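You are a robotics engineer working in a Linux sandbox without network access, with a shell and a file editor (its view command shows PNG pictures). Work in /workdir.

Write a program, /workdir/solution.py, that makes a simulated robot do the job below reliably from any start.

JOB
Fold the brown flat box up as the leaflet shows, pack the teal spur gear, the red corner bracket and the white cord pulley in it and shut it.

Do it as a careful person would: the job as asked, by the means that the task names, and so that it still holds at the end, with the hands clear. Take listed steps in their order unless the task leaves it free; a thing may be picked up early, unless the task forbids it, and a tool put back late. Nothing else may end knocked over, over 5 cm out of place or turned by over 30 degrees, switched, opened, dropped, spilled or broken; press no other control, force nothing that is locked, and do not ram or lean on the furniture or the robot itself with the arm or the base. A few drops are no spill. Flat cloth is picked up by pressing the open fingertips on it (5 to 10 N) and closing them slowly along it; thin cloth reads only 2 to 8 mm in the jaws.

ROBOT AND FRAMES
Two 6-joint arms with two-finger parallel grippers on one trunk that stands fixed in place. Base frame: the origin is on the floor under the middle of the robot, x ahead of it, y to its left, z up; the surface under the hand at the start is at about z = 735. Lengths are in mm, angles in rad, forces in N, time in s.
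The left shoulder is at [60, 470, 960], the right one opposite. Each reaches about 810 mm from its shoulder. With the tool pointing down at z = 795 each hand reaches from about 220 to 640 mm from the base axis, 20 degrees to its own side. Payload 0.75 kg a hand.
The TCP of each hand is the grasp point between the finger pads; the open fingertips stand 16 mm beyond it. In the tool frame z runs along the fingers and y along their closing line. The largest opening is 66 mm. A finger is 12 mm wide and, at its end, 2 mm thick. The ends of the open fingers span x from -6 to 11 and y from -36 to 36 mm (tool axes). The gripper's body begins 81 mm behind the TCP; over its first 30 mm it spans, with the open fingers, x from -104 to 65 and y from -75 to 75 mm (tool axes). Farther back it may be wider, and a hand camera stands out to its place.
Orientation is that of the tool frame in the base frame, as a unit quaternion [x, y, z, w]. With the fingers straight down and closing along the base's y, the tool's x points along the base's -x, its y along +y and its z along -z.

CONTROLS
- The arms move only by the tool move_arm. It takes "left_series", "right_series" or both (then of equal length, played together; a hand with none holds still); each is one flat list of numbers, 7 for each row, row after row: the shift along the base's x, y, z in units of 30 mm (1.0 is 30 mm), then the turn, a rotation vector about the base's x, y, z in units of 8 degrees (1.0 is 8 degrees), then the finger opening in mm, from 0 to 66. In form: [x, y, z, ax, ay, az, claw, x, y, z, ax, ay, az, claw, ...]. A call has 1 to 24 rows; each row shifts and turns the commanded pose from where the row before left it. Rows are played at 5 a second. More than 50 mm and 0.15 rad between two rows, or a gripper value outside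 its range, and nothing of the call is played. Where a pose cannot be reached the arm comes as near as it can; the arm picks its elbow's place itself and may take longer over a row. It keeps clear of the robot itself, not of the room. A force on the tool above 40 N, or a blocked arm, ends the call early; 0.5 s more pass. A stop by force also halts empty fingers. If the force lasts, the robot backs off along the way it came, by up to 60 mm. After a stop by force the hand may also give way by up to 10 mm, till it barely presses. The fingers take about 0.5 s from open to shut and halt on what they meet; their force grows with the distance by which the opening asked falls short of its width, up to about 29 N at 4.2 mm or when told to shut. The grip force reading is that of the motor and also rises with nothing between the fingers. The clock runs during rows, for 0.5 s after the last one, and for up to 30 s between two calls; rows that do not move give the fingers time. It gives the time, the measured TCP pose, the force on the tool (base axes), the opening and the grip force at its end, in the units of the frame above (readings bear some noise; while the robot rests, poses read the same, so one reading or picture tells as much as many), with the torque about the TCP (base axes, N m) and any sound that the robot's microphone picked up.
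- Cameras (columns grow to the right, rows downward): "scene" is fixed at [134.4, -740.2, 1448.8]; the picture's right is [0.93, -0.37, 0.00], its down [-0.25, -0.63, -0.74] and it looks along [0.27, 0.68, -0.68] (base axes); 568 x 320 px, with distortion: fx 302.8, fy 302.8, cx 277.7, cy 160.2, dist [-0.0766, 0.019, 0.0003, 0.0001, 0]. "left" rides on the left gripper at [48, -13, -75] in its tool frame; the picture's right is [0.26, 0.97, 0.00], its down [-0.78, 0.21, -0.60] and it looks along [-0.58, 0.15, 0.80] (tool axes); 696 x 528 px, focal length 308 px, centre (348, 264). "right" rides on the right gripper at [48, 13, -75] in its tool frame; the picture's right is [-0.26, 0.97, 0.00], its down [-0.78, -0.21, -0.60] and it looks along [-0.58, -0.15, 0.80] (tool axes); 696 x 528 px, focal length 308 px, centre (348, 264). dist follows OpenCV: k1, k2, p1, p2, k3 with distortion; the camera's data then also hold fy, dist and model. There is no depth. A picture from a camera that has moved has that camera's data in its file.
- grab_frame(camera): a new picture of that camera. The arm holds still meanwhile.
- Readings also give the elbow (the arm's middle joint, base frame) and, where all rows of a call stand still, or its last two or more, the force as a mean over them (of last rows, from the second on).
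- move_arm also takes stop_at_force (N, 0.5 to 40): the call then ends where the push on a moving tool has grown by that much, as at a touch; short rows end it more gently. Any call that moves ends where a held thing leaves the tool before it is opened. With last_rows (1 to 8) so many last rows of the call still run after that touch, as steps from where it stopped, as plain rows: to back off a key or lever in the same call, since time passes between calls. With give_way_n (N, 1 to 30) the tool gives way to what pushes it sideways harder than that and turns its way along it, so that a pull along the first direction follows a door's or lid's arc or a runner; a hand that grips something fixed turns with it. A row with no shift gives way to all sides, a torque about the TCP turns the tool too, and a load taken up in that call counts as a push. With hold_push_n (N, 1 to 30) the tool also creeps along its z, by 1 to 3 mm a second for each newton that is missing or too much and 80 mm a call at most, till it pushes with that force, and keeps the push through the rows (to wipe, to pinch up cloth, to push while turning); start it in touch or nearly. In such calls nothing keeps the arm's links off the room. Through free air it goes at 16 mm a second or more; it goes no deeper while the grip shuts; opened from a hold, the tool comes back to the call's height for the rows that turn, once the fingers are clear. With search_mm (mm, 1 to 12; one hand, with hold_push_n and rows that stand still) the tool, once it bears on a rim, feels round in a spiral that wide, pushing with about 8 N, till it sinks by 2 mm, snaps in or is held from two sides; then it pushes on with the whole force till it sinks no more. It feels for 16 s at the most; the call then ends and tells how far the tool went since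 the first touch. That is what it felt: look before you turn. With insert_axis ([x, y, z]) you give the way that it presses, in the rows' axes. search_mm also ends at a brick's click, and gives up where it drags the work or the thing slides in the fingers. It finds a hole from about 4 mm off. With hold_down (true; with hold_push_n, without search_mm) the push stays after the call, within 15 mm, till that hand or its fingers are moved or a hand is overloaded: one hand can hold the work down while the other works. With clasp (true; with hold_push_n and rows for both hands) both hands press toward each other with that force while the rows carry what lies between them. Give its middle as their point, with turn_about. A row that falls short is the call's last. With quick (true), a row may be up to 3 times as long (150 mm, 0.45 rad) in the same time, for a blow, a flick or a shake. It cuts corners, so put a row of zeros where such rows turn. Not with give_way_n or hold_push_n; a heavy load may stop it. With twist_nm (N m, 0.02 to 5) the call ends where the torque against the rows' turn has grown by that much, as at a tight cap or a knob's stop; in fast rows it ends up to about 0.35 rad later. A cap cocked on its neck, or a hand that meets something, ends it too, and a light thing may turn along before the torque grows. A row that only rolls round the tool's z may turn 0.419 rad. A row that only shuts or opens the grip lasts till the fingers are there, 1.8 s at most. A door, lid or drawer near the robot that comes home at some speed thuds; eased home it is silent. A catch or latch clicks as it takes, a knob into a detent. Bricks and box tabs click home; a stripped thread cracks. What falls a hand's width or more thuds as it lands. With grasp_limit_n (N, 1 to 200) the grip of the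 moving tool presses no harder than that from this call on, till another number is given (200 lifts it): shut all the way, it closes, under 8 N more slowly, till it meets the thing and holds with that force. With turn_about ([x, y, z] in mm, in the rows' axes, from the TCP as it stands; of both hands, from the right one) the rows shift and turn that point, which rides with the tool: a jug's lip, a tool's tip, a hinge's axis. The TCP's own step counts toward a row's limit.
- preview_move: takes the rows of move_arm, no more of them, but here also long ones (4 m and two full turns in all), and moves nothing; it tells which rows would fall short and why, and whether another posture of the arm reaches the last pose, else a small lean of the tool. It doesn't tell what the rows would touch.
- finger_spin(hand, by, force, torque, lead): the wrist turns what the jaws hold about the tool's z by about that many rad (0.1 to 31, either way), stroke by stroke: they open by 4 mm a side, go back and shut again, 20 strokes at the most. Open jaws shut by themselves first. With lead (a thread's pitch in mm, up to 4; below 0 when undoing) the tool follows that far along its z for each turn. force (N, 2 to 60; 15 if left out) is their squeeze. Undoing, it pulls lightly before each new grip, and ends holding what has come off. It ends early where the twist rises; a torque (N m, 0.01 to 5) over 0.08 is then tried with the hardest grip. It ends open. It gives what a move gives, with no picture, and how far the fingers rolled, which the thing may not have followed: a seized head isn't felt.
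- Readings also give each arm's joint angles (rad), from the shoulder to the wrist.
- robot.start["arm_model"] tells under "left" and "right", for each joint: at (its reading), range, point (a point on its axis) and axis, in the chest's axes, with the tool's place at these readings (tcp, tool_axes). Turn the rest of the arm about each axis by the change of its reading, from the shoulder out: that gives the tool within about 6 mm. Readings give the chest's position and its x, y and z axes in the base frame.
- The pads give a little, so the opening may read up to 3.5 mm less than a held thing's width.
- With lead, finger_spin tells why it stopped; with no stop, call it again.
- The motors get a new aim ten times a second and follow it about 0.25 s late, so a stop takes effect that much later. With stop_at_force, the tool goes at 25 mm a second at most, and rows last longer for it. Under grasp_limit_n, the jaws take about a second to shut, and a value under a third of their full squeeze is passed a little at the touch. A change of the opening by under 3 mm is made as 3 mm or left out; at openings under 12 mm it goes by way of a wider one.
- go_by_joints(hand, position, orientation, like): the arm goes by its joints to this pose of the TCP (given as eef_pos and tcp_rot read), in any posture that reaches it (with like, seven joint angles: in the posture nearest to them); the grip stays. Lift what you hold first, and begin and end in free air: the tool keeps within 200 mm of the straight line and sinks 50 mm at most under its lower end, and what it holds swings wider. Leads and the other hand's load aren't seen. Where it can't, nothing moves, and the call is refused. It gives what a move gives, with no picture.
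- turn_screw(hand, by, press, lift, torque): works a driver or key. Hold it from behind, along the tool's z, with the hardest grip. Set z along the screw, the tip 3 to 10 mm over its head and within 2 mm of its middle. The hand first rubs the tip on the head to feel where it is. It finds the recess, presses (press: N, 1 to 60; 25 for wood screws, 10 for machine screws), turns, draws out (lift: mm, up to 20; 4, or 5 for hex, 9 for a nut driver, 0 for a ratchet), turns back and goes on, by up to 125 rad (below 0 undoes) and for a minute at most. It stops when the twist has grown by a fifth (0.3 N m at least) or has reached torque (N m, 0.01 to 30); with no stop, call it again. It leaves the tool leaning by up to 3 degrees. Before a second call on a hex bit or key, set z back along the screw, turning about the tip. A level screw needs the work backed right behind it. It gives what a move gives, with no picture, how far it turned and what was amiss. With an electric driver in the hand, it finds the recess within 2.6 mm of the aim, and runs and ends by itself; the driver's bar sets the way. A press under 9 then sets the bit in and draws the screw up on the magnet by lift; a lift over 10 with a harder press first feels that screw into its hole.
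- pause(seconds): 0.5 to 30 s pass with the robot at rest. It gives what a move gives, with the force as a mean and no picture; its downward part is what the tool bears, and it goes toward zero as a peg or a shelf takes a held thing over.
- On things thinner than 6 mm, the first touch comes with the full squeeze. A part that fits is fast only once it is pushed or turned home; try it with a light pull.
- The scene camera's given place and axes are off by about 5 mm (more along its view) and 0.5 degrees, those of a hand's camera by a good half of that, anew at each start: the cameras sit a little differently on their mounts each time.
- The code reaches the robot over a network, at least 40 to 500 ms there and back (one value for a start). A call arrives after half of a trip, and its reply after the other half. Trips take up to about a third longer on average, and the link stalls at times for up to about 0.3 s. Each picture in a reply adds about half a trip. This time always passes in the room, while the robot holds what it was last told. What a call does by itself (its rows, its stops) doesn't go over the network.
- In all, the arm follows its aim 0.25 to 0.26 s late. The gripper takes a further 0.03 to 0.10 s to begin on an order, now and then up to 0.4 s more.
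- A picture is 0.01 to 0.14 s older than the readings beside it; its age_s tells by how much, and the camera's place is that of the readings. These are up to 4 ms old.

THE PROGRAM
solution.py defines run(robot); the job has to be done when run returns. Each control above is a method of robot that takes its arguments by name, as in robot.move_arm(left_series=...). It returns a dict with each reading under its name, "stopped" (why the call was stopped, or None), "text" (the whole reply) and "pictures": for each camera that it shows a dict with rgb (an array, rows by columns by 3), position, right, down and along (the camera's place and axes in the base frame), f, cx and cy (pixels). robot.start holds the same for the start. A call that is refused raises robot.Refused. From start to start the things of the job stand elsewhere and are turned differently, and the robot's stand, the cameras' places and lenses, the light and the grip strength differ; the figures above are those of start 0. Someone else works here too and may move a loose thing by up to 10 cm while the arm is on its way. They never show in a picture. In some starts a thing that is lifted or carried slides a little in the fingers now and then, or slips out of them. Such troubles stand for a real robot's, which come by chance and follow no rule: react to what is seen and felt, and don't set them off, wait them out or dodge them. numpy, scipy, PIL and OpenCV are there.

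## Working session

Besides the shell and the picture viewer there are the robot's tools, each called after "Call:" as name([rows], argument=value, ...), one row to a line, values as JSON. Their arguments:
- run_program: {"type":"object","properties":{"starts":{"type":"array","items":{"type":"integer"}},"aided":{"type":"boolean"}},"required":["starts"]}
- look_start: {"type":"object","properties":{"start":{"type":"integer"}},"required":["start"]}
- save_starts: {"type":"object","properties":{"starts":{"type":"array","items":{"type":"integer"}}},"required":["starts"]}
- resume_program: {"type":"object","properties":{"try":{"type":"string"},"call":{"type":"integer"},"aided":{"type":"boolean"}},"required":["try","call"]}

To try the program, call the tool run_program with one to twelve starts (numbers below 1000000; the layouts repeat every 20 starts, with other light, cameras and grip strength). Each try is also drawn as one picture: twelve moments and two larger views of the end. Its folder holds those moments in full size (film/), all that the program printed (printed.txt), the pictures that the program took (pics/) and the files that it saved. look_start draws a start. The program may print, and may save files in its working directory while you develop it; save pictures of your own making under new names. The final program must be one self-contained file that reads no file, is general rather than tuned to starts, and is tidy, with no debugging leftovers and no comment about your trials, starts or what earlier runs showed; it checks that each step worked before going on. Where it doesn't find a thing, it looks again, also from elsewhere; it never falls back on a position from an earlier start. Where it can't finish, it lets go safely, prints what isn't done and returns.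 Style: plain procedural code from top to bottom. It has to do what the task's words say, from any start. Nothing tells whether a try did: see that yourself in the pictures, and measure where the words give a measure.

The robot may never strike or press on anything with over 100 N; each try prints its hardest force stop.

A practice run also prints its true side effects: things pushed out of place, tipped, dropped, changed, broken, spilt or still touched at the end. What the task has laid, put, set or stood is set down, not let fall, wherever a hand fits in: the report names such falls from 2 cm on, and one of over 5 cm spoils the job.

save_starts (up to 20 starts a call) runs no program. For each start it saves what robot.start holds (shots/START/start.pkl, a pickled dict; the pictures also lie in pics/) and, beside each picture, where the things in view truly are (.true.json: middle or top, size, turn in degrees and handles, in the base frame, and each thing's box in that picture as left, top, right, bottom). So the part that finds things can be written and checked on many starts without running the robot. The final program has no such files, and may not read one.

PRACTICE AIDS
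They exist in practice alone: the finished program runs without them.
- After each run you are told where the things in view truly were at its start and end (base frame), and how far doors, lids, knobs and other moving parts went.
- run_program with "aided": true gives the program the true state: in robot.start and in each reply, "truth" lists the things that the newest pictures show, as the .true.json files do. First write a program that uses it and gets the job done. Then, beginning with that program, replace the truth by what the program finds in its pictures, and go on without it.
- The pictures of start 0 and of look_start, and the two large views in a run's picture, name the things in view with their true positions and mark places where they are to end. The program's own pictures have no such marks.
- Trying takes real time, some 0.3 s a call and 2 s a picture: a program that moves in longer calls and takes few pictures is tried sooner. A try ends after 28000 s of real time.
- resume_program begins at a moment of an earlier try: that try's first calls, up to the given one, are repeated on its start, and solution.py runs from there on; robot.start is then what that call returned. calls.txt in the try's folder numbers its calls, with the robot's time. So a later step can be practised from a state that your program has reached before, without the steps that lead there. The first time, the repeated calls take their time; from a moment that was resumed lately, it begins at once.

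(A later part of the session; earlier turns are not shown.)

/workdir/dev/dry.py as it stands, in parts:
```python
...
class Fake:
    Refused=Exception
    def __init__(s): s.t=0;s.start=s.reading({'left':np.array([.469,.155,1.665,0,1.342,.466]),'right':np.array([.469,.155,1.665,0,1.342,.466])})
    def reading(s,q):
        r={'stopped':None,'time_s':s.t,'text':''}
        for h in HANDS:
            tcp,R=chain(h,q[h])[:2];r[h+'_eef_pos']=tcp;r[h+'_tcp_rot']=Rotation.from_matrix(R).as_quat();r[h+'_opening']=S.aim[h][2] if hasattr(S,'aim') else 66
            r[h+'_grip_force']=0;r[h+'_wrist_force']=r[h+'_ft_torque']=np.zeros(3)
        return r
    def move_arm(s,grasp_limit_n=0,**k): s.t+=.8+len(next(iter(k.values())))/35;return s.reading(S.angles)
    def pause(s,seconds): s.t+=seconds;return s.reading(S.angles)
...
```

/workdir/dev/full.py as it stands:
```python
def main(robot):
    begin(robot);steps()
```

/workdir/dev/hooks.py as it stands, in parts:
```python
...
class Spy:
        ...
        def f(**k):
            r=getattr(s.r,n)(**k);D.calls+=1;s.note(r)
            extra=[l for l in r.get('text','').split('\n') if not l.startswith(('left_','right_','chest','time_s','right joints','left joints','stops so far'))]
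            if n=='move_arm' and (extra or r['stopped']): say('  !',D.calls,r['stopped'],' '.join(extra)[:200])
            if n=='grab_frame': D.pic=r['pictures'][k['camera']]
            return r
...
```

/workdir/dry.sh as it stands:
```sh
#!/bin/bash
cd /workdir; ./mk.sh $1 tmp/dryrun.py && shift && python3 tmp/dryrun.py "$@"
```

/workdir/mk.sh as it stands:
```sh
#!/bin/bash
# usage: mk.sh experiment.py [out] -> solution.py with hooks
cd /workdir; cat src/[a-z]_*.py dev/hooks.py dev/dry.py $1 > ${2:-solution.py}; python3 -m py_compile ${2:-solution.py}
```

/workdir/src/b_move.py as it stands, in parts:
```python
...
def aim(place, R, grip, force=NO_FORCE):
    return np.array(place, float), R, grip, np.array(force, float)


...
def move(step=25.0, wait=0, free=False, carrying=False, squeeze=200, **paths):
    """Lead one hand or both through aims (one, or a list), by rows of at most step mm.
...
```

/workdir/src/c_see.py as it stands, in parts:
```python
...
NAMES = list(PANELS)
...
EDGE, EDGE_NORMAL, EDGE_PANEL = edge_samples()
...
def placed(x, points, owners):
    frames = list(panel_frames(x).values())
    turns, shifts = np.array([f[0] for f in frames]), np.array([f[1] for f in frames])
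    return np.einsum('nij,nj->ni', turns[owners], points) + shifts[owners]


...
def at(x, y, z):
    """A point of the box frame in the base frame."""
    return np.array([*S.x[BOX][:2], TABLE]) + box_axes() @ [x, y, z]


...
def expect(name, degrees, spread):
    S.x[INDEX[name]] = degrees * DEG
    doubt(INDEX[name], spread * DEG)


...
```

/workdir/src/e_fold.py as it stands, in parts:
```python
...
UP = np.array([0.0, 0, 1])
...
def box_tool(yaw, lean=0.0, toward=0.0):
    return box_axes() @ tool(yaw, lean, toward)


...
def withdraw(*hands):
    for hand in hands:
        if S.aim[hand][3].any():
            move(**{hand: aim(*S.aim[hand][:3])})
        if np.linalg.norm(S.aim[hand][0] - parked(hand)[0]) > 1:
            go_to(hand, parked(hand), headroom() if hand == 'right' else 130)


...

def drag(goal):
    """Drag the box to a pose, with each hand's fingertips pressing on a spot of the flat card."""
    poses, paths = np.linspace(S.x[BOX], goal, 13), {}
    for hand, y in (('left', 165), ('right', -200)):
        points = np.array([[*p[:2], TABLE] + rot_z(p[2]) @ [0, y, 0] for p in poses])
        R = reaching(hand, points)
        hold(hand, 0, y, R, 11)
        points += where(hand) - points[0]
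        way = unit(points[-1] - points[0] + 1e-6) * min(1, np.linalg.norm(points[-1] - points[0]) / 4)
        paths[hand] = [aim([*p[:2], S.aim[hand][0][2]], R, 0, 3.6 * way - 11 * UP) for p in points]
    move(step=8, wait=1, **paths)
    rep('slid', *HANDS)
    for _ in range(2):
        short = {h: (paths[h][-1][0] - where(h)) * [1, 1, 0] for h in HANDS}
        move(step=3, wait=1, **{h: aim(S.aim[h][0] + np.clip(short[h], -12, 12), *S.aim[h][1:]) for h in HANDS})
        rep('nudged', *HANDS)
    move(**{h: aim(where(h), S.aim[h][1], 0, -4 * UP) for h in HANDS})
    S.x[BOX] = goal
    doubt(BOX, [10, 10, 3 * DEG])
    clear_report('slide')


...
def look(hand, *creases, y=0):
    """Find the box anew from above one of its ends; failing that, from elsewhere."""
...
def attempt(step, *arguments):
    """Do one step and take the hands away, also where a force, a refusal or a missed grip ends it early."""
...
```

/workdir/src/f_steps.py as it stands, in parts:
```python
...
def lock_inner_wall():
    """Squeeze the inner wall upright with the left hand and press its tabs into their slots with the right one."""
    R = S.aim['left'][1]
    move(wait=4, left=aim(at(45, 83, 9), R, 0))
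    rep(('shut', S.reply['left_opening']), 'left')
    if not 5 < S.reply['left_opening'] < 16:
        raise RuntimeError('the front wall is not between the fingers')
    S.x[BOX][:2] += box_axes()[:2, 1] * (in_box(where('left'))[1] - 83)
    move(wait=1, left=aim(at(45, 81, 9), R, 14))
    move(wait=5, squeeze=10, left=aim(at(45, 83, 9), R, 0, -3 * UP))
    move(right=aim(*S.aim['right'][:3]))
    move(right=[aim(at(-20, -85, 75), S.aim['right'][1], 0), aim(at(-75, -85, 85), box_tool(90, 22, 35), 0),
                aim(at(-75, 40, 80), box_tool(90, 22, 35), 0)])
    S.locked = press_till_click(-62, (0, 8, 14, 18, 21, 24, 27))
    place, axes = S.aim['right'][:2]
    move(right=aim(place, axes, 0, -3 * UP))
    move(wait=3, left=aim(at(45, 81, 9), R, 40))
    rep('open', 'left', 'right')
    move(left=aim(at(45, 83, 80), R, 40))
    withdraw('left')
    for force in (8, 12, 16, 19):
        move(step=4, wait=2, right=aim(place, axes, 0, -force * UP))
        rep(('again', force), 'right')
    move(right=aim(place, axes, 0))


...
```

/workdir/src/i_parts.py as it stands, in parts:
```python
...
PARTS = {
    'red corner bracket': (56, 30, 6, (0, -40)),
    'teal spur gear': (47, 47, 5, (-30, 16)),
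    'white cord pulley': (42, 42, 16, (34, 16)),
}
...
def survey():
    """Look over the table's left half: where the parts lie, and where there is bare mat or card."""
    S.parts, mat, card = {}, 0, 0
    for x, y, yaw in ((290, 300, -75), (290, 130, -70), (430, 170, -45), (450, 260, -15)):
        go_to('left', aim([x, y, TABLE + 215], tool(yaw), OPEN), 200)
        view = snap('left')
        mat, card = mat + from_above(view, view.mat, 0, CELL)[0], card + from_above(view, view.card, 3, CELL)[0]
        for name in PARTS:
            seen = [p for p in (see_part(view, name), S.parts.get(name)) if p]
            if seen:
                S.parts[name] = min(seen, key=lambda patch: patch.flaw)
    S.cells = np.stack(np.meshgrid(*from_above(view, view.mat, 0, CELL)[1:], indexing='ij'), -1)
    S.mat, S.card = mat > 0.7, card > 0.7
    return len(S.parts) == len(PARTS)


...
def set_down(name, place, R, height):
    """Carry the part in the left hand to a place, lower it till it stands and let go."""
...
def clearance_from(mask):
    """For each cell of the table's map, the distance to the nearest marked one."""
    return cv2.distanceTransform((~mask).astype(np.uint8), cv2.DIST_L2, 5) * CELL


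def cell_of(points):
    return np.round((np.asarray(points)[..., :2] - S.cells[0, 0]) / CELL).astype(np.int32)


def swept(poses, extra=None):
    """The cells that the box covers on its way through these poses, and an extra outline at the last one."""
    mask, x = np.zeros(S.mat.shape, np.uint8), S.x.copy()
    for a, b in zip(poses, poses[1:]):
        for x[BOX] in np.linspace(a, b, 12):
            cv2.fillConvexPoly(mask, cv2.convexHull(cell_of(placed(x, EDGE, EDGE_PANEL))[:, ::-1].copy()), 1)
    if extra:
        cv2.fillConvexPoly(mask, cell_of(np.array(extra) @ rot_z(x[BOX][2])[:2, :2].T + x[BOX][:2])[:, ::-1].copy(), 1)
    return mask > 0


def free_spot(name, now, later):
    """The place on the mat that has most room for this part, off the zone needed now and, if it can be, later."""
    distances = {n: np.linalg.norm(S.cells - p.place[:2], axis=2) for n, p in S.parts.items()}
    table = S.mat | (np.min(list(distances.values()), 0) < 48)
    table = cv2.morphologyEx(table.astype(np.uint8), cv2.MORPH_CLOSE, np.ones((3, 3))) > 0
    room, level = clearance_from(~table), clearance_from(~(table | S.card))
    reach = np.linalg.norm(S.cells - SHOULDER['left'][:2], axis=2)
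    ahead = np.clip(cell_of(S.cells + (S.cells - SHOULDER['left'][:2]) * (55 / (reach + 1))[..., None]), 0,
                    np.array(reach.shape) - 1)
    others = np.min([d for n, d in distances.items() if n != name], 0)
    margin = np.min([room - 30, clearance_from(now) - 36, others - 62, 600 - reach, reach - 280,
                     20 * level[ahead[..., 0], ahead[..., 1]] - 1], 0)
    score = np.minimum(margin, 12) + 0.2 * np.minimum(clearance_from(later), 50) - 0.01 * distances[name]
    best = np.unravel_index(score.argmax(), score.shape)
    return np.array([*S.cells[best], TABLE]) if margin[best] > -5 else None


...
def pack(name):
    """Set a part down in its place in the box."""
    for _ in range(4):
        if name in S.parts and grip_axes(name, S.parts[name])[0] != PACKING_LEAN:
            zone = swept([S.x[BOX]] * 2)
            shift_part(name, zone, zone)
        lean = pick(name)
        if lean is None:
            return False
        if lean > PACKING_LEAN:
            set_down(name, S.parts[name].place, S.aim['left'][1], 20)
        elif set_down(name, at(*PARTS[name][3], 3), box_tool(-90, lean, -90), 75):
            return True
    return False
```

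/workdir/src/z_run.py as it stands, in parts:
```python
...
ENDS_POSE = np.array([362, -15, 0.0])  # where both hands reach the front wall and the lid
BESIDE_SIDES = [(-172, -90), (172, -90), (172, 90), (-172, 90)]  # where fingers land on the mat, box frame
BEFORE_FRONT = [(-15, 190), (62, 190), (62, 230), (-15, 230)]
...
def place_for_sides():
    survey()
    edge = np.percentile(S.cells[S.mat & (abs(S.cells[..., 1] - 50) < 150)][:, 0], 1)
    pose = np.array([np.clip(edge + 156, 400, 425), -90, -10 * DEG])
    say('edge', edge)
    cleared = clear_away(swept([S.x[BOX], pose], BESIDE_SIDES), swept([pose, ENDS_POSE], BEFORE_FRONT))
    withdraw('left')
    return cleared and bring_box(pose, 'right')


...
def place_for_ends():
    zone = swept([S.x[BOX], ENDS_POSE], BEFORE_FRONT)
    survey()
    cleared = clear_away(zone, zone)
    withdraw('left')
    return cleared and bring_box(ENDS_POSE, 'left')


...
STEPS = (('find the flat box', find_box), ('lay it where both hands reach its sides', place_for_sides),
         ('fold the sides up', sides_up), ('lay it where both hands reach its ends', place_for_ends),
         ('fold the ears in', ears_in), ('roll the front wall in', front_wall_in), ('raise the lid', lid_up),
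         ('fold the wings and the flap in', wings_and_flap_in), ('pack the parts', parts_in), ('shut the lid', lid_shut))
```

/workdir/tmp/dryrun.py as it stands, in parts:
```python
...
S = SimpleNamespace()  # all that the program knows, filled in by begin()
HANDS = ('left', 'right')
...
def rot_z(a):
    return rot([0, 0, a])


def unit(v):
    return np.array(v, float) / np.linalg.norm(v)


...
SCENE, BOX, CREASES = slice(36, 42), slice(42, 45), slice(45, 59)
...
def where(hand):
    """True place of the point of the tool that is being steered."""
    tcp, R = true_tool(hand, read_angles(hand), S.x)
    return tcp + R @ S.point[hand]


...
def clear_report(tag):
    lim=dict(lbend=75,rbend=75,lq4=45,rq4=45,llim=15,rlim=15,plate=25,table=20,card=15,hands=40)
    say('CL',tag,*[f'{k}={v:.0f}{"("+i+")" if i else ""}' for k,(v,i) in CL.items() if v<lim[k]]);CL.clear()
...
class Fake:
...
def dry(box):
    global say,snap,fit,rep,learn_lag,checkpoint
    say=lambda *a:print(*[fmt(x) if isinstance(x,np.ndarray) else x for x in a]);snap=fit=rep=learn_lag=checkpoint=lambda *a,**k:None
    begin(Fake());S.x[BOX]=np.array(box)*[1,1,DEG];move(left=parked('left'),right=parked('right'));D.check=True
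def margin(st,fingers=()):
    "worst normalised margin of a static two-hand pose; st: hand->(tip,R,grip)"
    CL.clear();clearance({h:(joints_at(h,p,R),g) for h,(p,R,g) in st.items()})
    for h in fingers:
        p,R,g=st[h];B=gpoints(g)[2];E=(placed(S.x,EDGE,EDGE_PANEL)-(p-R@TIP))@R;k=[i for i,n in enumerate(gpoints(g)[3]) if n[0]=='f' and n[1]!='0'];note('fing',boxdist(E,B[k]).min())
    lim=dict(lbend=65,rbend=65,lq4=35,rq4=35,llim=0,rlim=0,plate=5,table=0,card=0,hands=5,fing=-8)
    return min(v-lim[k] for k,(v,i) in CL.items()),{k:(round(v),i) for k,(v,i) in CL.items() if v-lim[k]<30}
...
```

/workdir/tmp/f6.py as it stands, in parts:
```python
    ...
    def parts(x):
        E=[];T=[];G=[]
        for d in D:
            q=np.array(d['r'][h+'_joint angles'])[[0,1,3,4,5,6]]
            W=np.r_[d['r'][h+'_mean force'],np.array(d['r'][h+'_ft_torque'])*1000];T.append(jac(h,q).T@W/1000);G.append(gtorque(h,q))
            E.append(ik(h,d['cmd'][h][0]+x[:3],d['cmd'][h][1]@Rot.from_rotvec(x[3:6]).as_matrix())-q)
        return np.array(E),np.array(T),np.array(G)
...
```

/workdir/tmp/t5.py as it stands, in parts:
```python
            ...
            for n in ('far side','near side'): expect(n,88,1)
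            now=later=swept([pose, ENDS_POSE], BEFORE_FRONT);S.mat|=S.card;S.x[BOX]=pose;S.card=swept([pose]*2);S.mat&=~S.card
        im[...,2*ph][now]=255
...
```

View /workdir/tmp/s.png

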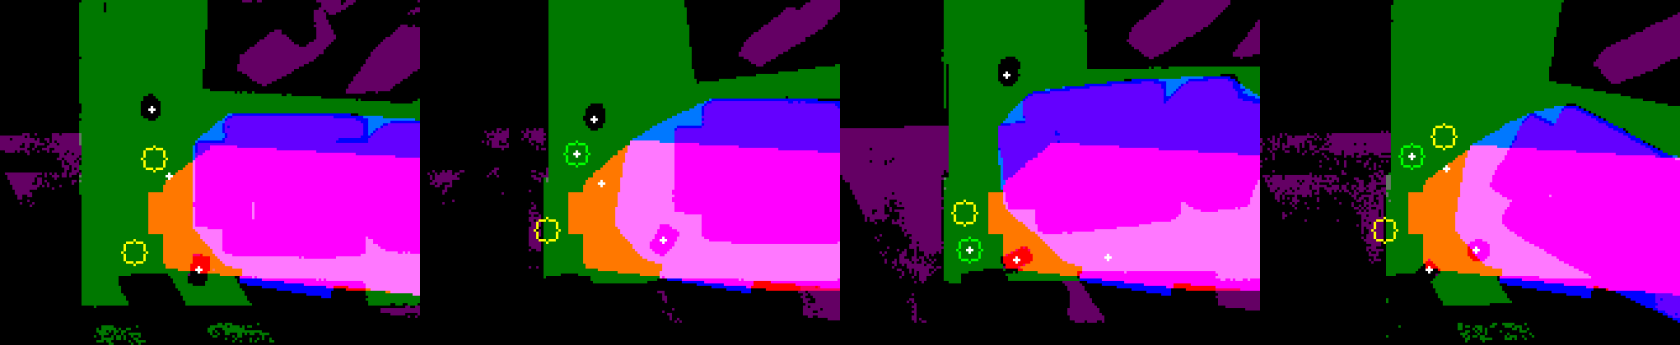

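```bash
cd /workdir && python3 - <<'E'
p='/workdir/src/e_fold.py';s=open(p).read()
s=s.replace('''def drag(goal):
''','''def route(start, goal):
    """Poses from one to another that keep the box to the right for as long as they can, away from the parts."""
    t = np.linspace(0, 1, 13)[:, None]
    late = np.array([False, True, False]) == (goal[1] > start[1])
    return start + (goal - start) * np.where(late, t ** 2, 1 - (1 - t) ** 2)


def drag(goal):
''')
s=s.replace("poses, paths = np.linspace(S.x[BOX], goal, 13), {}","poses, paths = route(S.x[BOX], goal), {}")
s=s.replace('''        way = unit(points[-1] - points[0] + 1e-6) * min(1, np.linalg.norm(points[-1] - points[0]) / 4)
        paths[hand] = [aim([*p[:2], S.aim[hand][0][2]], R, 0, 3.6 * way - 11 * UP) for p in points]
''','''        friction = min(3.6, np.linalg.norm(points[-1] - points[0]))
        paths[hand] = [aim([*p[:2], S.aim[hand][0][2]], R, 0, friction * unit(way + 1e-9) - 11 * UP)
                       for p, way in zip(points, np.gradient(points, axis=0))]
''')
open(p,'w').write(s)
p='/workdir/src/i_parts.py';s=open(p).read()
old=s[s.index("def swept("):s.index("def free_spot(")]
new='''def swept(start, goal, extra=None):
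    """The cells that the box covers on its way to a pose, and an extra outline there."""
    mask, x = np.zeros(S.mat.shape, np.uint8), S.x.copy()
    for x[BOX] in route(start, goal):
        cv2.fillConvexPoly(mask, cv2.convexHull(cell_of(placed(x, EDGE, EDGE_PANEL))[:, ::-1].copy()), 1)
    if extra:
        cv2.fillConvexPoly(mask, cell_of(np.array(extra) @ rot_z(goal[2])[:2, :2].T + goal[:2])[:, ::-1].copy(), 1)
    return mask > 0


'''
s=s.replace(old,new)
s=s.replace("swept([S.x[BOX]] * 2)","swept(S.x[BOX], S.x[BOX])")
s=s.replace('''    S.mat, S.card = mat > 0.7, card > 0.7
''','''    S.mat, S.card = cv2.morphologyEx((mat > 0.7).astype(np.uint8), cv2.MORPH_OPEN, np.ones((5, 5))) > 0, card > 0.7
''')
s=s.replace("room - 30, clearance_from(now) - 36, others - 62, 600 - reach,","room - 35, clearance_from(now) - 38, others - 60, 620 - reach,")
s=s.replace("if margin[best] > -5 else None","if margin[best] > -4 else None")
open(p,'w').write(s)
p='/workdir/src/z_run.py';s=open(p).read()
s=s.replace("swept([S.x[BOX], pose], BESIDE_SIDES), swept([pose, ENDS_POSE], BEFORE_FRONT)","swept(S.x[BOX], pose, BESIDE_SIDES), swept(pose, ENDS_POSE, BEFORE_FRONT)").replace("swept([S.x[BOX], ENDS_POSE], BEFORE_FRONT)","swept(S.x[BOX], ENDS_POSE, BEFORE_FRONT)")
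open(p,'w').write(s)
p='/workdir/tmp/t5.py';s=open(p).read()
s=s.replace("swept([S.x[BOX], pose], BESIDE_SIDES), swept([pose, ENDS_POSE], BEFORE_FRONT)","swept(S.x[BOX], pose, BESIDE_SIDES), swept(pose, ENDS_POSE, BEFORE_FRONT)").replace("swept([pose, ENDS_POSE], BEFORE_FRONT);S.mat|=S.card;","swept(pose, ENDS_POSE, BEFORE_FRONT);S.mat|=swept(S.x[BOX],S.x[BOX]);").replace("swept([pose]*2)","swept(pose,pose)")
s=s.replace("    edge =","    S.mat=cv2.morphologyEx(S.mat.astype(np.uint8), cv2.MORPH_OPEN, np.ones((5, 5))) > 0\n    edge =")
open(p,'w').write(s)
E
python3 tmp/t5.py
cat > dev/d10.py <<'E'
import sys
dry((400,-90,-10))
def pinch_ok(): pass
_rd=Fake.reading
def reading(s,q):
    r=_rd(s,q);r['heard']='click'
    for h in HANDS: r[h+'_opening']=max(r[h+'_opening'],5.5)
    return r
Fake.reading=reading
locate=lambda *a:True
S.last=(np.zeros(1),np.zeros(1))
def tr(f,*a): attempt(f,*a);clear_report('after '+f.__name__)
S.x[BOX][0]=float(sys.argv[1]) if len(sys.argv)>1 else 400
look('right');tr(fold_side,'far side');look('right');tr(fold_side,'near side');look('left');tr(drag,ENDS_POSE)
look('left',y=60);tr(fold_ears,['far front ear','near front ear']);look('right',y=-60);tr(fold_ears,['far back ear','near back ear'])
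tr(roll_front_wall);look('left',y=40);look('right',y=-150);tr(raise_lid);look('right',y=-130);tr(fold_wing,'far wing');tr(fold_wing,'near wing');tr(fold_flap);look('right',y=-130);look('left',y=20);clear_report('looks')
for n in PARTS:
    S.parts={n:SimpleNamespace(place=None)};set_down(n, at(*PARTS[n][3], 3), box_tool(-90, 14, -90), 75);clear_report(n)
withdraw('left');tr(shut_lid);print(S.reply['time_s'])
E
./dry.sh dev/d10.py | grep -v '^look'
```

```text
5 205.0
  1 teal spur gear [458. 177.] 14 -> [500. 180. 735.]
  1 red corner bracket [269. 116.] 14 -> [310. 255. 735.]
6 255.0
  0 red corner bracket [332.  25.] 14 -> [505. 200. 735.]
  1 teal spur gear [445. 149.] 14 -> [615. 215. 735.]
8 255.0
  0 teal spur gear [295. -24.] 14 -> [315. 255. 735.]
  1 red corner bracket [291. 160.] 14 -> [475. 225. 735.]
17 210.0
  0 white cord pulley [309.  80.] 14 -> [505. 205. 735.]
  1 teal spur gear [473. 140.] 14 -> [540. 140. 735.]
  1 red corner bracket [269. 174.] 14 -> [580. 200. 735.]
CL lift far side rbend=65
CL push far side hands=25(rrail/d405)
CL after fold_side
CL lift near side card=6(rcam/FS)
CL push near side lbend=62 llim=15 card=6(rcam/FS) hands=20(rrail/d405)
CL after fold_side card=6(rcam/FS)
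CL slide lbend=33
CL after drag
TROUBLE fold_ears (['far front ear', 'near front ear'],) the far front ear is not between the fingers T[0,0,0 ]
CL after fold_ears
TROUBLE fold_ears (['far back ear', 'near back ear'],) the far back ear is not between the fingers T[0,0,0 ]
CL after fold_ears
TROUBLE roll_front_wall () the front wall is not between the fingers T[0,0,0 ]
CL after roll_front_wall hands=19(lrail/rail)
CL raise lid rq4=35
CL after raise_lid
TROUBLE fold_wing ('far wing',) the far wing is not between the fingers T[0,0,0 ]
CL after fold_wing card=7(rcam/FL)
TROUBLE fold_wing ('near wing',) the near wing is not between the fingers T[0,0,0 ]
CL after fold_wing card=15(lrail/WT)
TROUBLE fold_flap () the flap is not between the fingers T[0,0,0 ]
CL after fold_flap card=15(lrail/WT)
CL looks
CL red corner bracket lbend=71
CL teal spur gear lbend=71
CL white cord pulley
CL shut card=-27(rmotor/L)
CL after shut_lid
575.8000000000004
```

```bash
cd /workdir && python3 - <<'E'
p='/workdir/dev/dry.py';s=open(p).read()
s=s.replace("r[h+'_opening']=S.aim[h][2] if hasattr(S,'aim') else 66","r[h+'_opening']=max(5.5,s.g[h]);r['heard']='click'")
s=s.replace("def __init__(s): s.t=0;","def __init__(s): s.t=0;s.g={h:66 for h in HANDS};")
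s=s.replace("def move_arm(s,grasp_limit_n=0,**k): ","def move_arm(s,grasp_limit_n=0,**k): s.g.update({n[:-7]:v[-1] for n,v in k.items()});")
open(p,'w').write(s)
p='/workdir/dev/d10.py';s=open(p).read()
s=s[:s.index("def pinch_ok")]+s[s.index("locate="):]
open(p,'w').write(s)
E
./dry.sh dev/d10.py 411 | grep -v '^look'; ./mk.sh dev/full.py
```

```text
CL lift far side rbend=55 rlim=15
CL push far side rbend=70 hands=25(rrail/d405)
CL after fold_side
CL lift near side card=6(rcam/FS)
CL push near side lbend=55 llim=11 card=6(rcam/FS) hands=20(rrail/d405)
CL after fold_side lbend=73 card=6(rcam/FS)
CL slide lbend=39
CL after drag
CL far front ear lbend=61
CL near front ear llim=11 plate=25(lf31)
CL after fold_ears
CL far back ear
CL near back ear plate=25(rf3-1) rlim=14
CL after fold_ears
CL front wall hands=3(rrail/cam)
CL after roll_front_wall
CL raise lid rq4=35
CL after raise_lid
CL far wing card=7(rcam/FL)
CL far wing card=5(rcam/FL)
CL after fold_wing card=15(lrail/WT)
CL near wing card=15(lrail/WT)
CL near wing card=7(rcam/FL)
CL after fold_wing card=15(lrail/WT)
CL flap card=15(lrail/WT) hands=15(lrail/rail)
CL after fold_flap card=15(lrail/WT)
CL looks
CL red corner bracket lbend=71
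CL teal spur gear lbend=71
CL white cord pulley
CL shut card=-27(rmotor/L)
CL after shut_lid
799.0000000000006
```

```bash
cd /workdir && cat > dev/d11.py <<'E'
dry((362,-15,0))
for n in NAMES:
    if 'side' in n or 'ear' in n.split()[-1] or n in('front wall','wall top','inner wall'): expect(n,90,1)
res=[]
for x in (-62,-68):
 for yaw in (70,90,110,130,150):
  for lean in (18,22,26,30):
   for tw in (0,20,35,50,65):
    m,d=margin({'left':(at(45,83,9),box_tool(0,0,-90),9),'right':(at(x,78,57),box_tool(yaw,lean,tw),0)})
    res.append((round(m),x,yaw,lean,tw,d))
for l in (18,22,26,30):
  for r in sorted([r for r in res if r[3]==l],key=lambda r:-r[0])[:4]: print(r)
print([r for r in res if r[1:5]==(-62,90,22,35)])
E
./dry.sh dev/d11.py
```

```text
(27, -68, 90, 18, 20, {'plate': (33, 'rrail'), 'rbend': (92, ''), 'hands': (34, 'lcam/rail')})
(26, -68, 90, 18, 35, {'hands': (31, 'lcam/rail')})
(25, -68, 110, 18, 20, {'plate': (31, 'rrail'), 'rbend': (92, ''), 'hands': (30, 'rf3-1/cam')})
(25, -68, 130, 18, 20, {'plate': (33, 'rd405'), 'rbend': (93, ''), 'hands': (30, 'rf3-1/cam')})
(25, -62, 90, 22, 35, {'plate': (32, 'rrail'), 'hands': (30, 'lcam/f3-1')})
(25, -68, 70, 22, 35, {'plate': (30, 'rrail'), 'hands': (30, 'rf3-1/cam')})
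(25, -68, 90, 22, 50, {'plate': (34, 'rrail'), 'hands': (30, 'lcam/rail')})
(23, -62, 70, 22, 20, {'plate': (29, 'rrail'), 'hands': (28, 'rf3-1/cam')})
(24, -62, 90, 26, 50, {'plate': (32, 'rrail'), 'rq4': (59, ''), 'hands': (29, 'lcam/f3-1')})
(23, -68, 70, 26, 50, {'plate': (32, 'rrail'), 'rq4': (59, ''), 'hands': (28, 'rf3-1/cam')})
(22, -62, 70, 26, 35, {'plate': (27, 'rrail'), 'hands': (29, 'rf3-1/cam')})
(22, -62, 110, 26, 50, {'plate': (31, 'rrail'), 'rq4': (59, ''), 'hands': (27, 'lcam/f3-1')})
(15, -62, 130, 30, 35, {'plate': (20, 'rrail'), 'rq4': (63, ''), 'hands': (35, 'rf2-1/cam')})
(14, -62, 70, 30, 35, {'plate': (19, 'rrail'), 'rq4': (64, ''), 'hands': (33, 'rf2-1/cam')})
(14, -62, 70, 30, 50, {'plate': (29, 'rrail'), 'rq4': (49, ''), 'hands': (26, 'rf3-1/cam')})
(14, -62, 90, 30, 35, {'plate': (19, 'rrail'), 'rq4': (64, '')})
[(25, -62, 90, 22, 35, {'plate': (32, 'rrail'), 'hands': (30, 'lcam/f3-1')})]
```

```bash
cd /workdir && python3 - <<'E'
p='/workdir/src/f_steps.py';s=open(p).read()
s=s.replace("    move(left=aim(at(45, 83, 80), R, 40))\n","    move(left=[aim(at(*p), R, 40) for p in ((58, 83, 22), (82, 83, 72), (90, 200, 120))])\n")
s=s.replace('''    move(right=[aim(at(-20, -85, 75), S.aim['right'][1], 0), aim(at(-75, -85, 85), box_tool(90, 22, 35), 0),
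                aim(at(-75, 40, 80), box_tool(90, 22, 35), 0)])
''','''    move(right=[aim(at(-10, -85, 75), S.aim['right'][1], 0), aim(at(-62, -85, 85), box_tool(90, 22, 35), 0)])
''')
open(p,'w').write(s)
E
./dry.sh dev/d10.py 400 | grep 'front'; ./mk.sh dev/full.py
```

```text
CL far front ear lbend=61
CL near front ear llim=11 plate=25(lf31)
CL front wall hands=19(lrail/rail)
CL after roll_front_wall
```

Call:
run_program(starts=[6,8,0,13], aided=true)

```text
start 6: the program ran to its end; ended at 846 s after 318 calls; force stops 0; side effects: none; picture: runs/045_start6/film.png
truly, at the start (base frame, mm): brown flat box middle [468.0, -201.0, 736.0], turned 179.0 degrees; teal spur gear middle [446.0, 144.0, 743.0], turned -86.0 degrees; brown flat box inside top [468.0, -203.0, 738.0], turned 179.0 degrees; red corner bracket middle [332.0, 23.0, 743.0], turned 152.0 degrees; white cord pulley middle [577.0, 158.0, 743.0], turned 102.0 degrees; brown flat box right side middle [350.0, -198.0, 736.0], turned to 0.0 degrees (shut 90.0, open 0.0); brown flat box right back ear middle [347.0, -311.0, 736.0], turned to 0.0 degrees (shut 90.0, open 0.0); brown flat box back wall middle [465.0, -314.0, 736.0], turned to -0.0 degrees (shut 90.0, open 0.0); brown flat box right front ear middle [353.0, -86.0, 736.0], turned to -0.0 degrees (shut 90.0, open 0.0); brown flat box front wall middle [471.0, -88.0, 736.0], turned to -0.0 degrees (shut 90.0, open 0.0); brown flat box right lid wing middle [355.0, -423.0, 736.0], turned to 0.0 degrees (shut 90.0, open 0.0); brown flat box inner wall middle [472.0, -29.0, 736.0], turned to -0.0 degrees (shut 90.0, open 0.0); brown flat box lid middle [463.0, -422.0, 736.0], turned to 0.0 degrees (shut 90.0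, open 0.0); brown flat box left side middle [586.0, -204.0, 736.0], turned to 0.0 degrees (shut 90.0, open 0.0); brown flat box wall top middle [472.0, -58.0, 736.0], turned to -0.0 degrees (shut 90.0, open 0.0); brown flat box left back ear middle [583.0, -317.0, 736.0], turned to 0.0 degrees (shut 90.0, open 0.0)
truly, at the end (base frame, mm): brown flat box middle [367.0, -24.0, 737.0], turned 179.0 degrees; teal spur gear middle [612.0, 211.0, 743.0], turned -86.0 degrees; brown flat box inside top [367.0, -25.0, 738.0], turned 179.0 degrees; red corner bracket middle [503.0, 195.0, 743.0], turned 148.0 degrees; white cord pulley middle [577.0, 158.0, 743.0], turned 102.0 degrees; brown flat box right lid wing middle [254.0, -246.0, 737.0], turned to 0.1 degrees (shut 90.0, open 0.0); brown flat box lid flap middle [359.0, -348.0, 737.0], turned to 0.0 degrees (shut 90.0, open 0.0); brown flat box lid middle [361.0, -245.0, 736.0], turned to -0.0 degrees (shut 90.0, open 0.0); brown flat box right back ear middle [300.0, -107.0, 765.0], turned to 86.7 degrees (shut 90.0, open 0.0); brown flat box inner wall middle [371.0, 149.0, 737.0], turned to 0.5 degrees (shut 90.0, open 0.0); brown flat box back wall middle [364.0, -137.0, 737.0], turned to 0.0 degrees (shut 90.0, open 0.0); brown flat box left lid wing middle [469.0, -251.0, 737.0], turned to 0.1 degrees (shut 90.0, open 0.0); brown flat box wall top middle [370.0, 119.0, 737.0], turned to 0.4 degrees (shut 90.0, open 0.0); brown flat box right front ear middle [304.0, 63.0, 765.0], turned to 86.7 degrees (shut 90.0, open 0.0); brown flat box left back ear middle [429.0, -110.0, 765.0], turned to 86.9 degrees (shut 90.0, open 0.0); brown flat box front wall middle [370.0, 90.0, 737.0], turned to 0.1 degrees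 (shut 90.0, open 0.0)
truly, parts that move: brown flat box right side turns from 90 (shut) to 0 (open) degrees: 0 at the start, 0 to 146.2 on the way, 85.1 at the end; brown flat box right back ear turns from 90 (shut) to 0 (open) degrees: 0 at the start, -27.6 to 146.6 on the way, 86.7 at the end; brown flat box back wall turns from 90 (shut) to 0 (open) degrees: -0 at the start, -0.9 to 0.3 on the way, 0 at the end; brown flat box right front ear turns from 90 (shut) to 0 (open) degrees: -0 at the start, -27.6 to 146.6 on the way, 86.7 at the end; brown flat box front wall turns from 90 (shut) to 0 (open) degrees: -0 at the start, -0.8 to 2.1 on the way, 0.1 at the end; brown flat box right lid wing turns from 90 (shut) to 0 (open) degrees: 0 at the start, 0 to 0.1 on the way, 0.1 at the end; brown flat box inner wall turns from 90 (shut) to 0 (open) degrees: -0 at the start, -0 to 13.9 on the way, 0.5 at the end; brown flat box lid turns from 90 (shut) to 0 (open) degrees: 0 at the start, 0 to 0.8 on the way, -0 at the end

start 8: the program ran to its end; ended at 1330 s after 549 calls; force stops 0; side effects: none; picture: runs/045_start8/film.png
truly, at the start (base frame, mm): brown flat box middle [497.0, -9.0, 736.0], turned -174.0 degrees; teal spur gear middle [295.0, -21.0, 743.0], turned -14.0 degrees; brown flat box inside top [497.0, -10.0, 738.0], turned -174.0 degrees; red corner bracket middle [291.0, 161.0, 743.0], turned -66.0 degrees; white cord pulley middle [663.0, 177.0, 743.0], turned -174.0 degrees; brown flat box inner wall middle [478.0, 163.0, 736.0], turned to -0.0 degrees (shut 90.0, open 0.0); brown flat box wall top middle [481.0, 134.0, 736.0], turned to -0.0 degrees (shut 90.0, open 0.0); brown flat box front wall middle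 [485.0, 104.0, 736.0], turned to -0.0 degrees (shut 90.0, open 0.0); brown flat box right front ear middle [367.0, 90.0, 736.0], turned to -0.0 degrees (shut 90.0, open 0.0); brown flat box right back ear middle [392.0, -133.0, 736.0], turned to 0.0 degrees (shut 90.0, open 0.0); brown flat box right side middle [380.0, -22.0, 736.0], turned to 0.0 degrees (shut 90.0, open 0.0); brown flat box left front ear middle [602.0, 116.0, 736.0], turned to -0.0 degrees (shut 90.0, open 0.0); brown flat box right lid wing middle [415.0, -244.0, 736.0], turned to 0.0 degrees (shut 90.0, open 0.0); brown flat box back wall middle [509.0, -121.0, 736.0], turned to -0.0 degrees (shut 90.0, open 0.0); brown flat box lid middle [521.0, -229.0, 736.0], turned to 0.0 degrees (shut 90.0, open 0.0); brown flat box left side middle [614.0, 4.0, 736.0], turned to 0.0 degrees (shut 90.0, open 0.0)
truly, at the end (base frame, mm): brown flat box wall top middle [367.0, 87.0, 790.0], turned to 90.4 degrees (shut 90.0, open 0.0); brown flat box right back ear middle [306.0, -80.0, 763.0], turned to 89.5 degrees (shut 90.0, open 0.0); brown flat box front wall middle [367.0, 91.0, 763.0], turned to 89.5 degrees (shut 90.0, open 0.0); brown flat box back wall middle [368.0, -84.0, 763.0], turned to 87.7 degrees (shut 90.0, open 0.0); brown flat box inner wall middle [367.0, 83.0, 763.0], turned to 88.8 degrees (shut 90.0, open 0.0); brown flat box lid flap middle [367.0, 79.0, 765.0], turned to 86.5 degrees (shut 90.0, open 0.0); brown flat box lid middle [368.0, -3.0, 788.0], turned to 93.3 degrees (shut 90.0, open 0.0); brown flat box right lid wing middle [283.0, -1.0, 767.0], turned to 96.3 degrees (shut 90.0, open 0.0); brown flat box right side middle [276.0, 3.0, 763.0], turned to 89.4 degrees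 (shut 90.0, open 0.0); brown flat box left lid wing middle [452.0, 0.0, 767.0], turned to 96.8 degrees (shut 90.0, open 0.0); brown flat box left side middle [459.0, 4.0, 763.0], turned to 89.4 degrees (shut 90.0, open 0.0)
truly, parts that move: brown flat box inner wall turns from 90 (shut) to 0 (open) degrees: -0 at the start, -0 to 108.8 on the way, 88.8 at the end; brown flat box wall top turns from 90 (shut) to 0 (open) degrees: -0 at the start, -0.1 to 97.6 on the way, 90.4 at the end; brown flat box front wall turns from 90 (shut) to 0 (open) degrees: -0 at the start, -1 to 90.5 on the way, 89.5 at the end; brown flat box right front ear turns from 90 (shut) to 0 (open) degrees: -0 at the start, -19 to 146.7 on the way, 89.6 at the end; brown flat box right back ear turns from 90 (shut) to 0 (open) degrees: 0 at the start, -18.9 to 145.9 on the way, 89.5 at the end; brown flat box right side turns from 90 (shut) to 0 (open) degrees: 0 at the start, 0 to 143.1 on the way, 89.4 at the end; brown flat box left front ear turns from 90 (shut) to 0 (open) degrees: -0 at the start, -25.7 to 146.8 on the way, 89.6 at the end; brown flat box right lid wing turns from 90 (shut) to 0 (open) degrees: 0 at the start, -0.5 to 164.1 on the way, 96.3 at the end

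start 0: the program ran to its end; ended at 889 s after 357 calls; force stops 2, the hardest at 43 N; side effects: none; picture: runs/045_start0/film.png
truly, at the start (base frame, mm): brown flat box middle [399.0, -103.0, 736.0], turned -178.0 degrees; teal spur gear middle [566.0, 233.0, 743.0], turned -23.0 degrees; brown flat box inside top [399.0, -104.0, 738.0], turned -178.0 degrees; red corner bracket middle [398.0, 203.0, 743.0], turned -174.0 degrees; white cord pulley middle [473.0, 208.0, 743.0], turned -98.0 degrees; brown flat box right front ear middle [277.0, 6.0, 736.0], turned to -0.0 degrees (shut 90.0, open 0.0); brown flat box right side middle [281.0, -107.0, 736.0], turned to 0.0 degrees (shut 90.0, open 0.0); brown flat box front wall middle [395.0, 11.0, 736.0], turned to -0.0 degrees (shut 90.0, open 0.0); brown flat box inner wall middle [392.0, 70.0, 736.0], turned to -0.0 degrees (shut 90.0, open 0.0); brown flat box wall top middle [393.0, 40.0, 736.0], turned to -0.0 degrees (shut 90.0, open 0.0); brown flat box right back ear middle [285.0, -219.0, 736.0], turned to 0.0 degrees (shut 90.0, open 0.0); brown flat box back wall middle [403.0, -216.0, 736.0], turned to -0.0 degrees (shut 90.0, open 0.0); brown flat box left front ear middle [513.0, 14.0, 736.0], turned to -0.0 degrees (shut 90.0, open 0.0); brown flat box left side middle [517.0, -98.0, 736.0], turned to 0.0 degrees (shut 90.0, open 0.0); brown flat box left back ear middle [521.0, -211.0, 736.0], turned to 0.0 degrees (shut 90.0, open 0.0); brown flat box right lid wing middle [299.0, -331.0, 736.0], turned to 0.0 degrees (shut 90.0, open 0.0)
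truly, at the end (base frame, mm): brown flat box middle [377.0, -16.0, 737.0], turned 179.0 degrees; teal spur gear middle [566.0, 233.0, 743.0], turned -23.0 degrees; brown flat box inside top [377.0, -17.0, 738.0], turned 179.0 degrees; red corner bracket middle [399.0, 270.0, 743.0], turned 149.0 degrees; white cord pulley middle [473.0, 208.0, 743.0], turned -98.0 degrees; brown flat box right lid wing middle [264.0, -238.0, 737.0], turned to 0.1 degrees (shut 90.0, open 0.0); brown flat box lid flap middle [369.0, -340.0, 737.0], turned to 0.0 degrees (shut 90.0, open 0.0); brown flat box lid middle [371.0, -237.0, 736.0], turned to 0.0 degrees (shut 90.0, open 0.0); brown flat box right back ear middle [311.0, -99.0, 764.0], turned to 86.7 degrees (shut 90.0, open 0.0); brown flat box wall top middle [380.0, 112.0, 775.0], turned to 40.7 degrees (shut 90.0, open 0.0); brown flat box inner wall middle [380.0, 89.0, 791.0], turned to 68.8 degrees (shut 90.0, open 0.0); brown flat box back wall middle [374.0, -129.0, 737.0], turned to -0.0 degrees (shut 90.0, open 0.0); brown flat box left lid wing middle [479.0, -243.0, 737.0], turned to 0.1 degrees (shut 90.0, open 0.0); brown flat box right front ear middle [316.0, 71.0, 764.0], turned to 87.1 degrees (shut 90.0, open 0.0); brown flat box front wall middle [380.0, 91.0, 754.0], turned to 40.7 degrees (shut 90.0, open 0.0); brown flat box left back ear middle [438.0, -102.0, 764.0], turned to 86.6 degrees (shut 90.0, open 0.0)
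truly, parts that move: brown flat box right front ear turns from 90 (shut) to 0 (open) degrees: -0 at the start, -27.9 to 147.2 on the way, 87.1 at the end; brown flat box right side turns from 90 (shut) to 0 (open) degrees: 0 at the start, 0 to 146.7 on the way, 87.5 at the end; brown flat box front wall turns from 90 (shut) to 0 (open) degrees: -0 at the start, -0.1 to 90.6 on the way, 40.7 at the end; brown flat box inner wall turns from 90 (shut) to 0 (open) degrees: -0 at the start, -0 to 115.4 on the way, 68.8 at the end; brown flat box wall top turns from 90 (shut) to 0 (open) degrees: -0 at the start, -0.1 to 73.7 on the way, 40.7 at the end; brown flat box right back ear turns from 90 (shut) to 0 (open) degrees: 0 at the start, -27.9 to 147 on the way, 86.7 at the end; brown flat box back wall turns from 90 (shut) to 0 (open) degrees: -0 at the start, -0.8 to 0.3 on the way, -0 at the end; brown flat box left front ear turns from 90 (shut) to 0 (open) degrees: -0 at the start, -29.1 to 147.4 on the way, 87.2 at the end

start 13: the program ran to its end; ended at 728 s after 306 calls; force stops 0; side effects: none; picture: runs/045_start13/film.png
truly, at the start (base frame, mm): brown flat box middle [414.0, -66.0, 736.0], turned 144.0 degrees; teal spur gear middle [417.0, 180.0, 743.0], turned 139.0 degrees; brown flat box inside top [413.0, -68.0, 738.0], turned 144.0 degrees; red corner bracket middle [404.0, 273.0, 743.0], turned 131.0 degrees; white cord pulley middle [273.0, 159.0, 743.0], turned 113.0 degrees; brown flat box back wall middle [346.0, -158.0, 736.0], turned to -0.0 degrees (shut 90.0, open 0.0); brown flat box right back ear middle [252.0, -87.0, 736.0], turned to 0.0 degrees (shut 90.0, open 0.0); brown flat box right side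 middle [319.0, 4.0, 736.0], turned to 0.0 degrees (shut 90.0, open 0.0); brown flat box lid middle [282.0, -244.0, 736.0], turned to -0.0 degrees (shut 90.0, open 0.0); brown flat box left back ear middle [442.0, -227.0, 736.0], turned to 0.0 degrees (shut 90.0, open 0.0); brown flat box left side middle [509.0, -137.0, 736.0], turned to -0.0 degrees (shut 90.0, open 0.0); brown flat box front wall middle [481.0, 25.0, 736.0], turned to -0.0 degrees (shut 90.0, open 0.0); brown flat box right front ear middle [386.0, 94.0, 736.0], turned to -0.0 degrees (shut 90.0, open 0.0); brown flat box left lid wing middle [367.0, -311.0, 736.0], turned to 0.0 degrees (shut 90.0, open 0.0); brown flat box wall top middle [499.0, 49.0, 736.0], turned to -0.0 degrees (shut 90.0, open 0.0); brown flat box left front ear middle [575.0, -46.0, 736.0], turned to -0.0 degrees (shut 90.0, open 0.0)
truly, at the end (base frame, mm): brown flat box middle [372.0, -16.0, 737.0], turned 178.0 degrees; teal spur gear middle [476.0, 230.0, 743.0], turned 149.0 degrees; brown flat box inside top [371.0, -18.0, 738.0], turned 178.0 degrees; white cord pulley middle [290.0, 237.0, 743.0], turned 152.0 degrees; brown flat box right lid wing middle [258.0, -238.0, 737.0], turned to 0.1 degrees (shut 90.0, open 0.0); brown flat box lid flap middle [363.0, -341.0, 737.0], turned to 0.0 degrees (shut 90.0, open 0.0); brown flat box lid middle [365.0, -237.0, 737.0], turned to -0.0 degrees (shut 90.0, open 0.0); brown flat box right back ear middle [304.0, -99.0, 766.0], turned to 86.5 degrees (shut 90.0, open 0.0); brown flat box inner wall middle [376.0, 156.0, 738.0], turned to 1.1 degrees (shut 90.0, open 0.0); brown flat box back wall middle [368.0, -129.0, 737.0], turned to 0.0 degrees (shut 90.0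, open 0.0); brown flat box left lid wing middle [473.0, -244.0, 737.0], turned to 0.1 degrees (shut 90.0, open 0.0); brown flat box wall top middle [375.0, 127.0, 737.0], turned to 1.2 degrees (shut 90.0, open 0.0); brown flat box right front ear middle [309.0, 71.0, 766.0], turned to 86.7 degrees (shut 90.0, open 0.0); brown flat box left back ear middle [434.0, -103.0, 765.0], turned to 86.3 degrees (shut 90.0, open 0.0); brown flat box front wall middle [375.0, 97.0, 737.0], turned to 0.4 degrees (shut 90.0, open 0.0); brown flat box right side middle [278.0, -14.0, 763.0], turned to 84.6 degrees (shut 90.0, open 0.0)
truly, parts that move: brown flat box back wall turns from 90 (shut) to 0 (open) degrees: -0 at the start, -0.6 to 0.3 on the way, 0 at the end; brown flat box right back ear turns from 90 (shut) to 0 (open) degrees: 0 at the start, -27.9 to 147 on the way, 86.5 at the end; brown flat box right side turns from 90 (shut) to 0 (open) degrees: 0 at the start, 0 to 146.7 on the way, 84.6 at the end; brown flat box lid turns from 90 (shut) to 0 (open) degrees: -0 at the start, -0 to 0.2 on the way, -0 at the end; brown flat box left back ear turns from 90 (shut) to 0 (open) degrees: 0 at the start, -30.2 to 146.2 on the way, 86.3 at the end; brown flat box left side turns from 90 (shut) to 0 (open) degrees: -0 at the start, -0 to 147.5 on the way, 85.1 at the end; brown flat box front wall turns from 90 (shut) to 0 (open) degrees: -0 at the start, -2.6 to 3.5 on the way, 0.4 at the end; brown flat box right front ear turns from 90 (shut) to 0 (open) degrees: -0 at the start, -27.9 to 146.8 on the way, 86.7 at the end
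```

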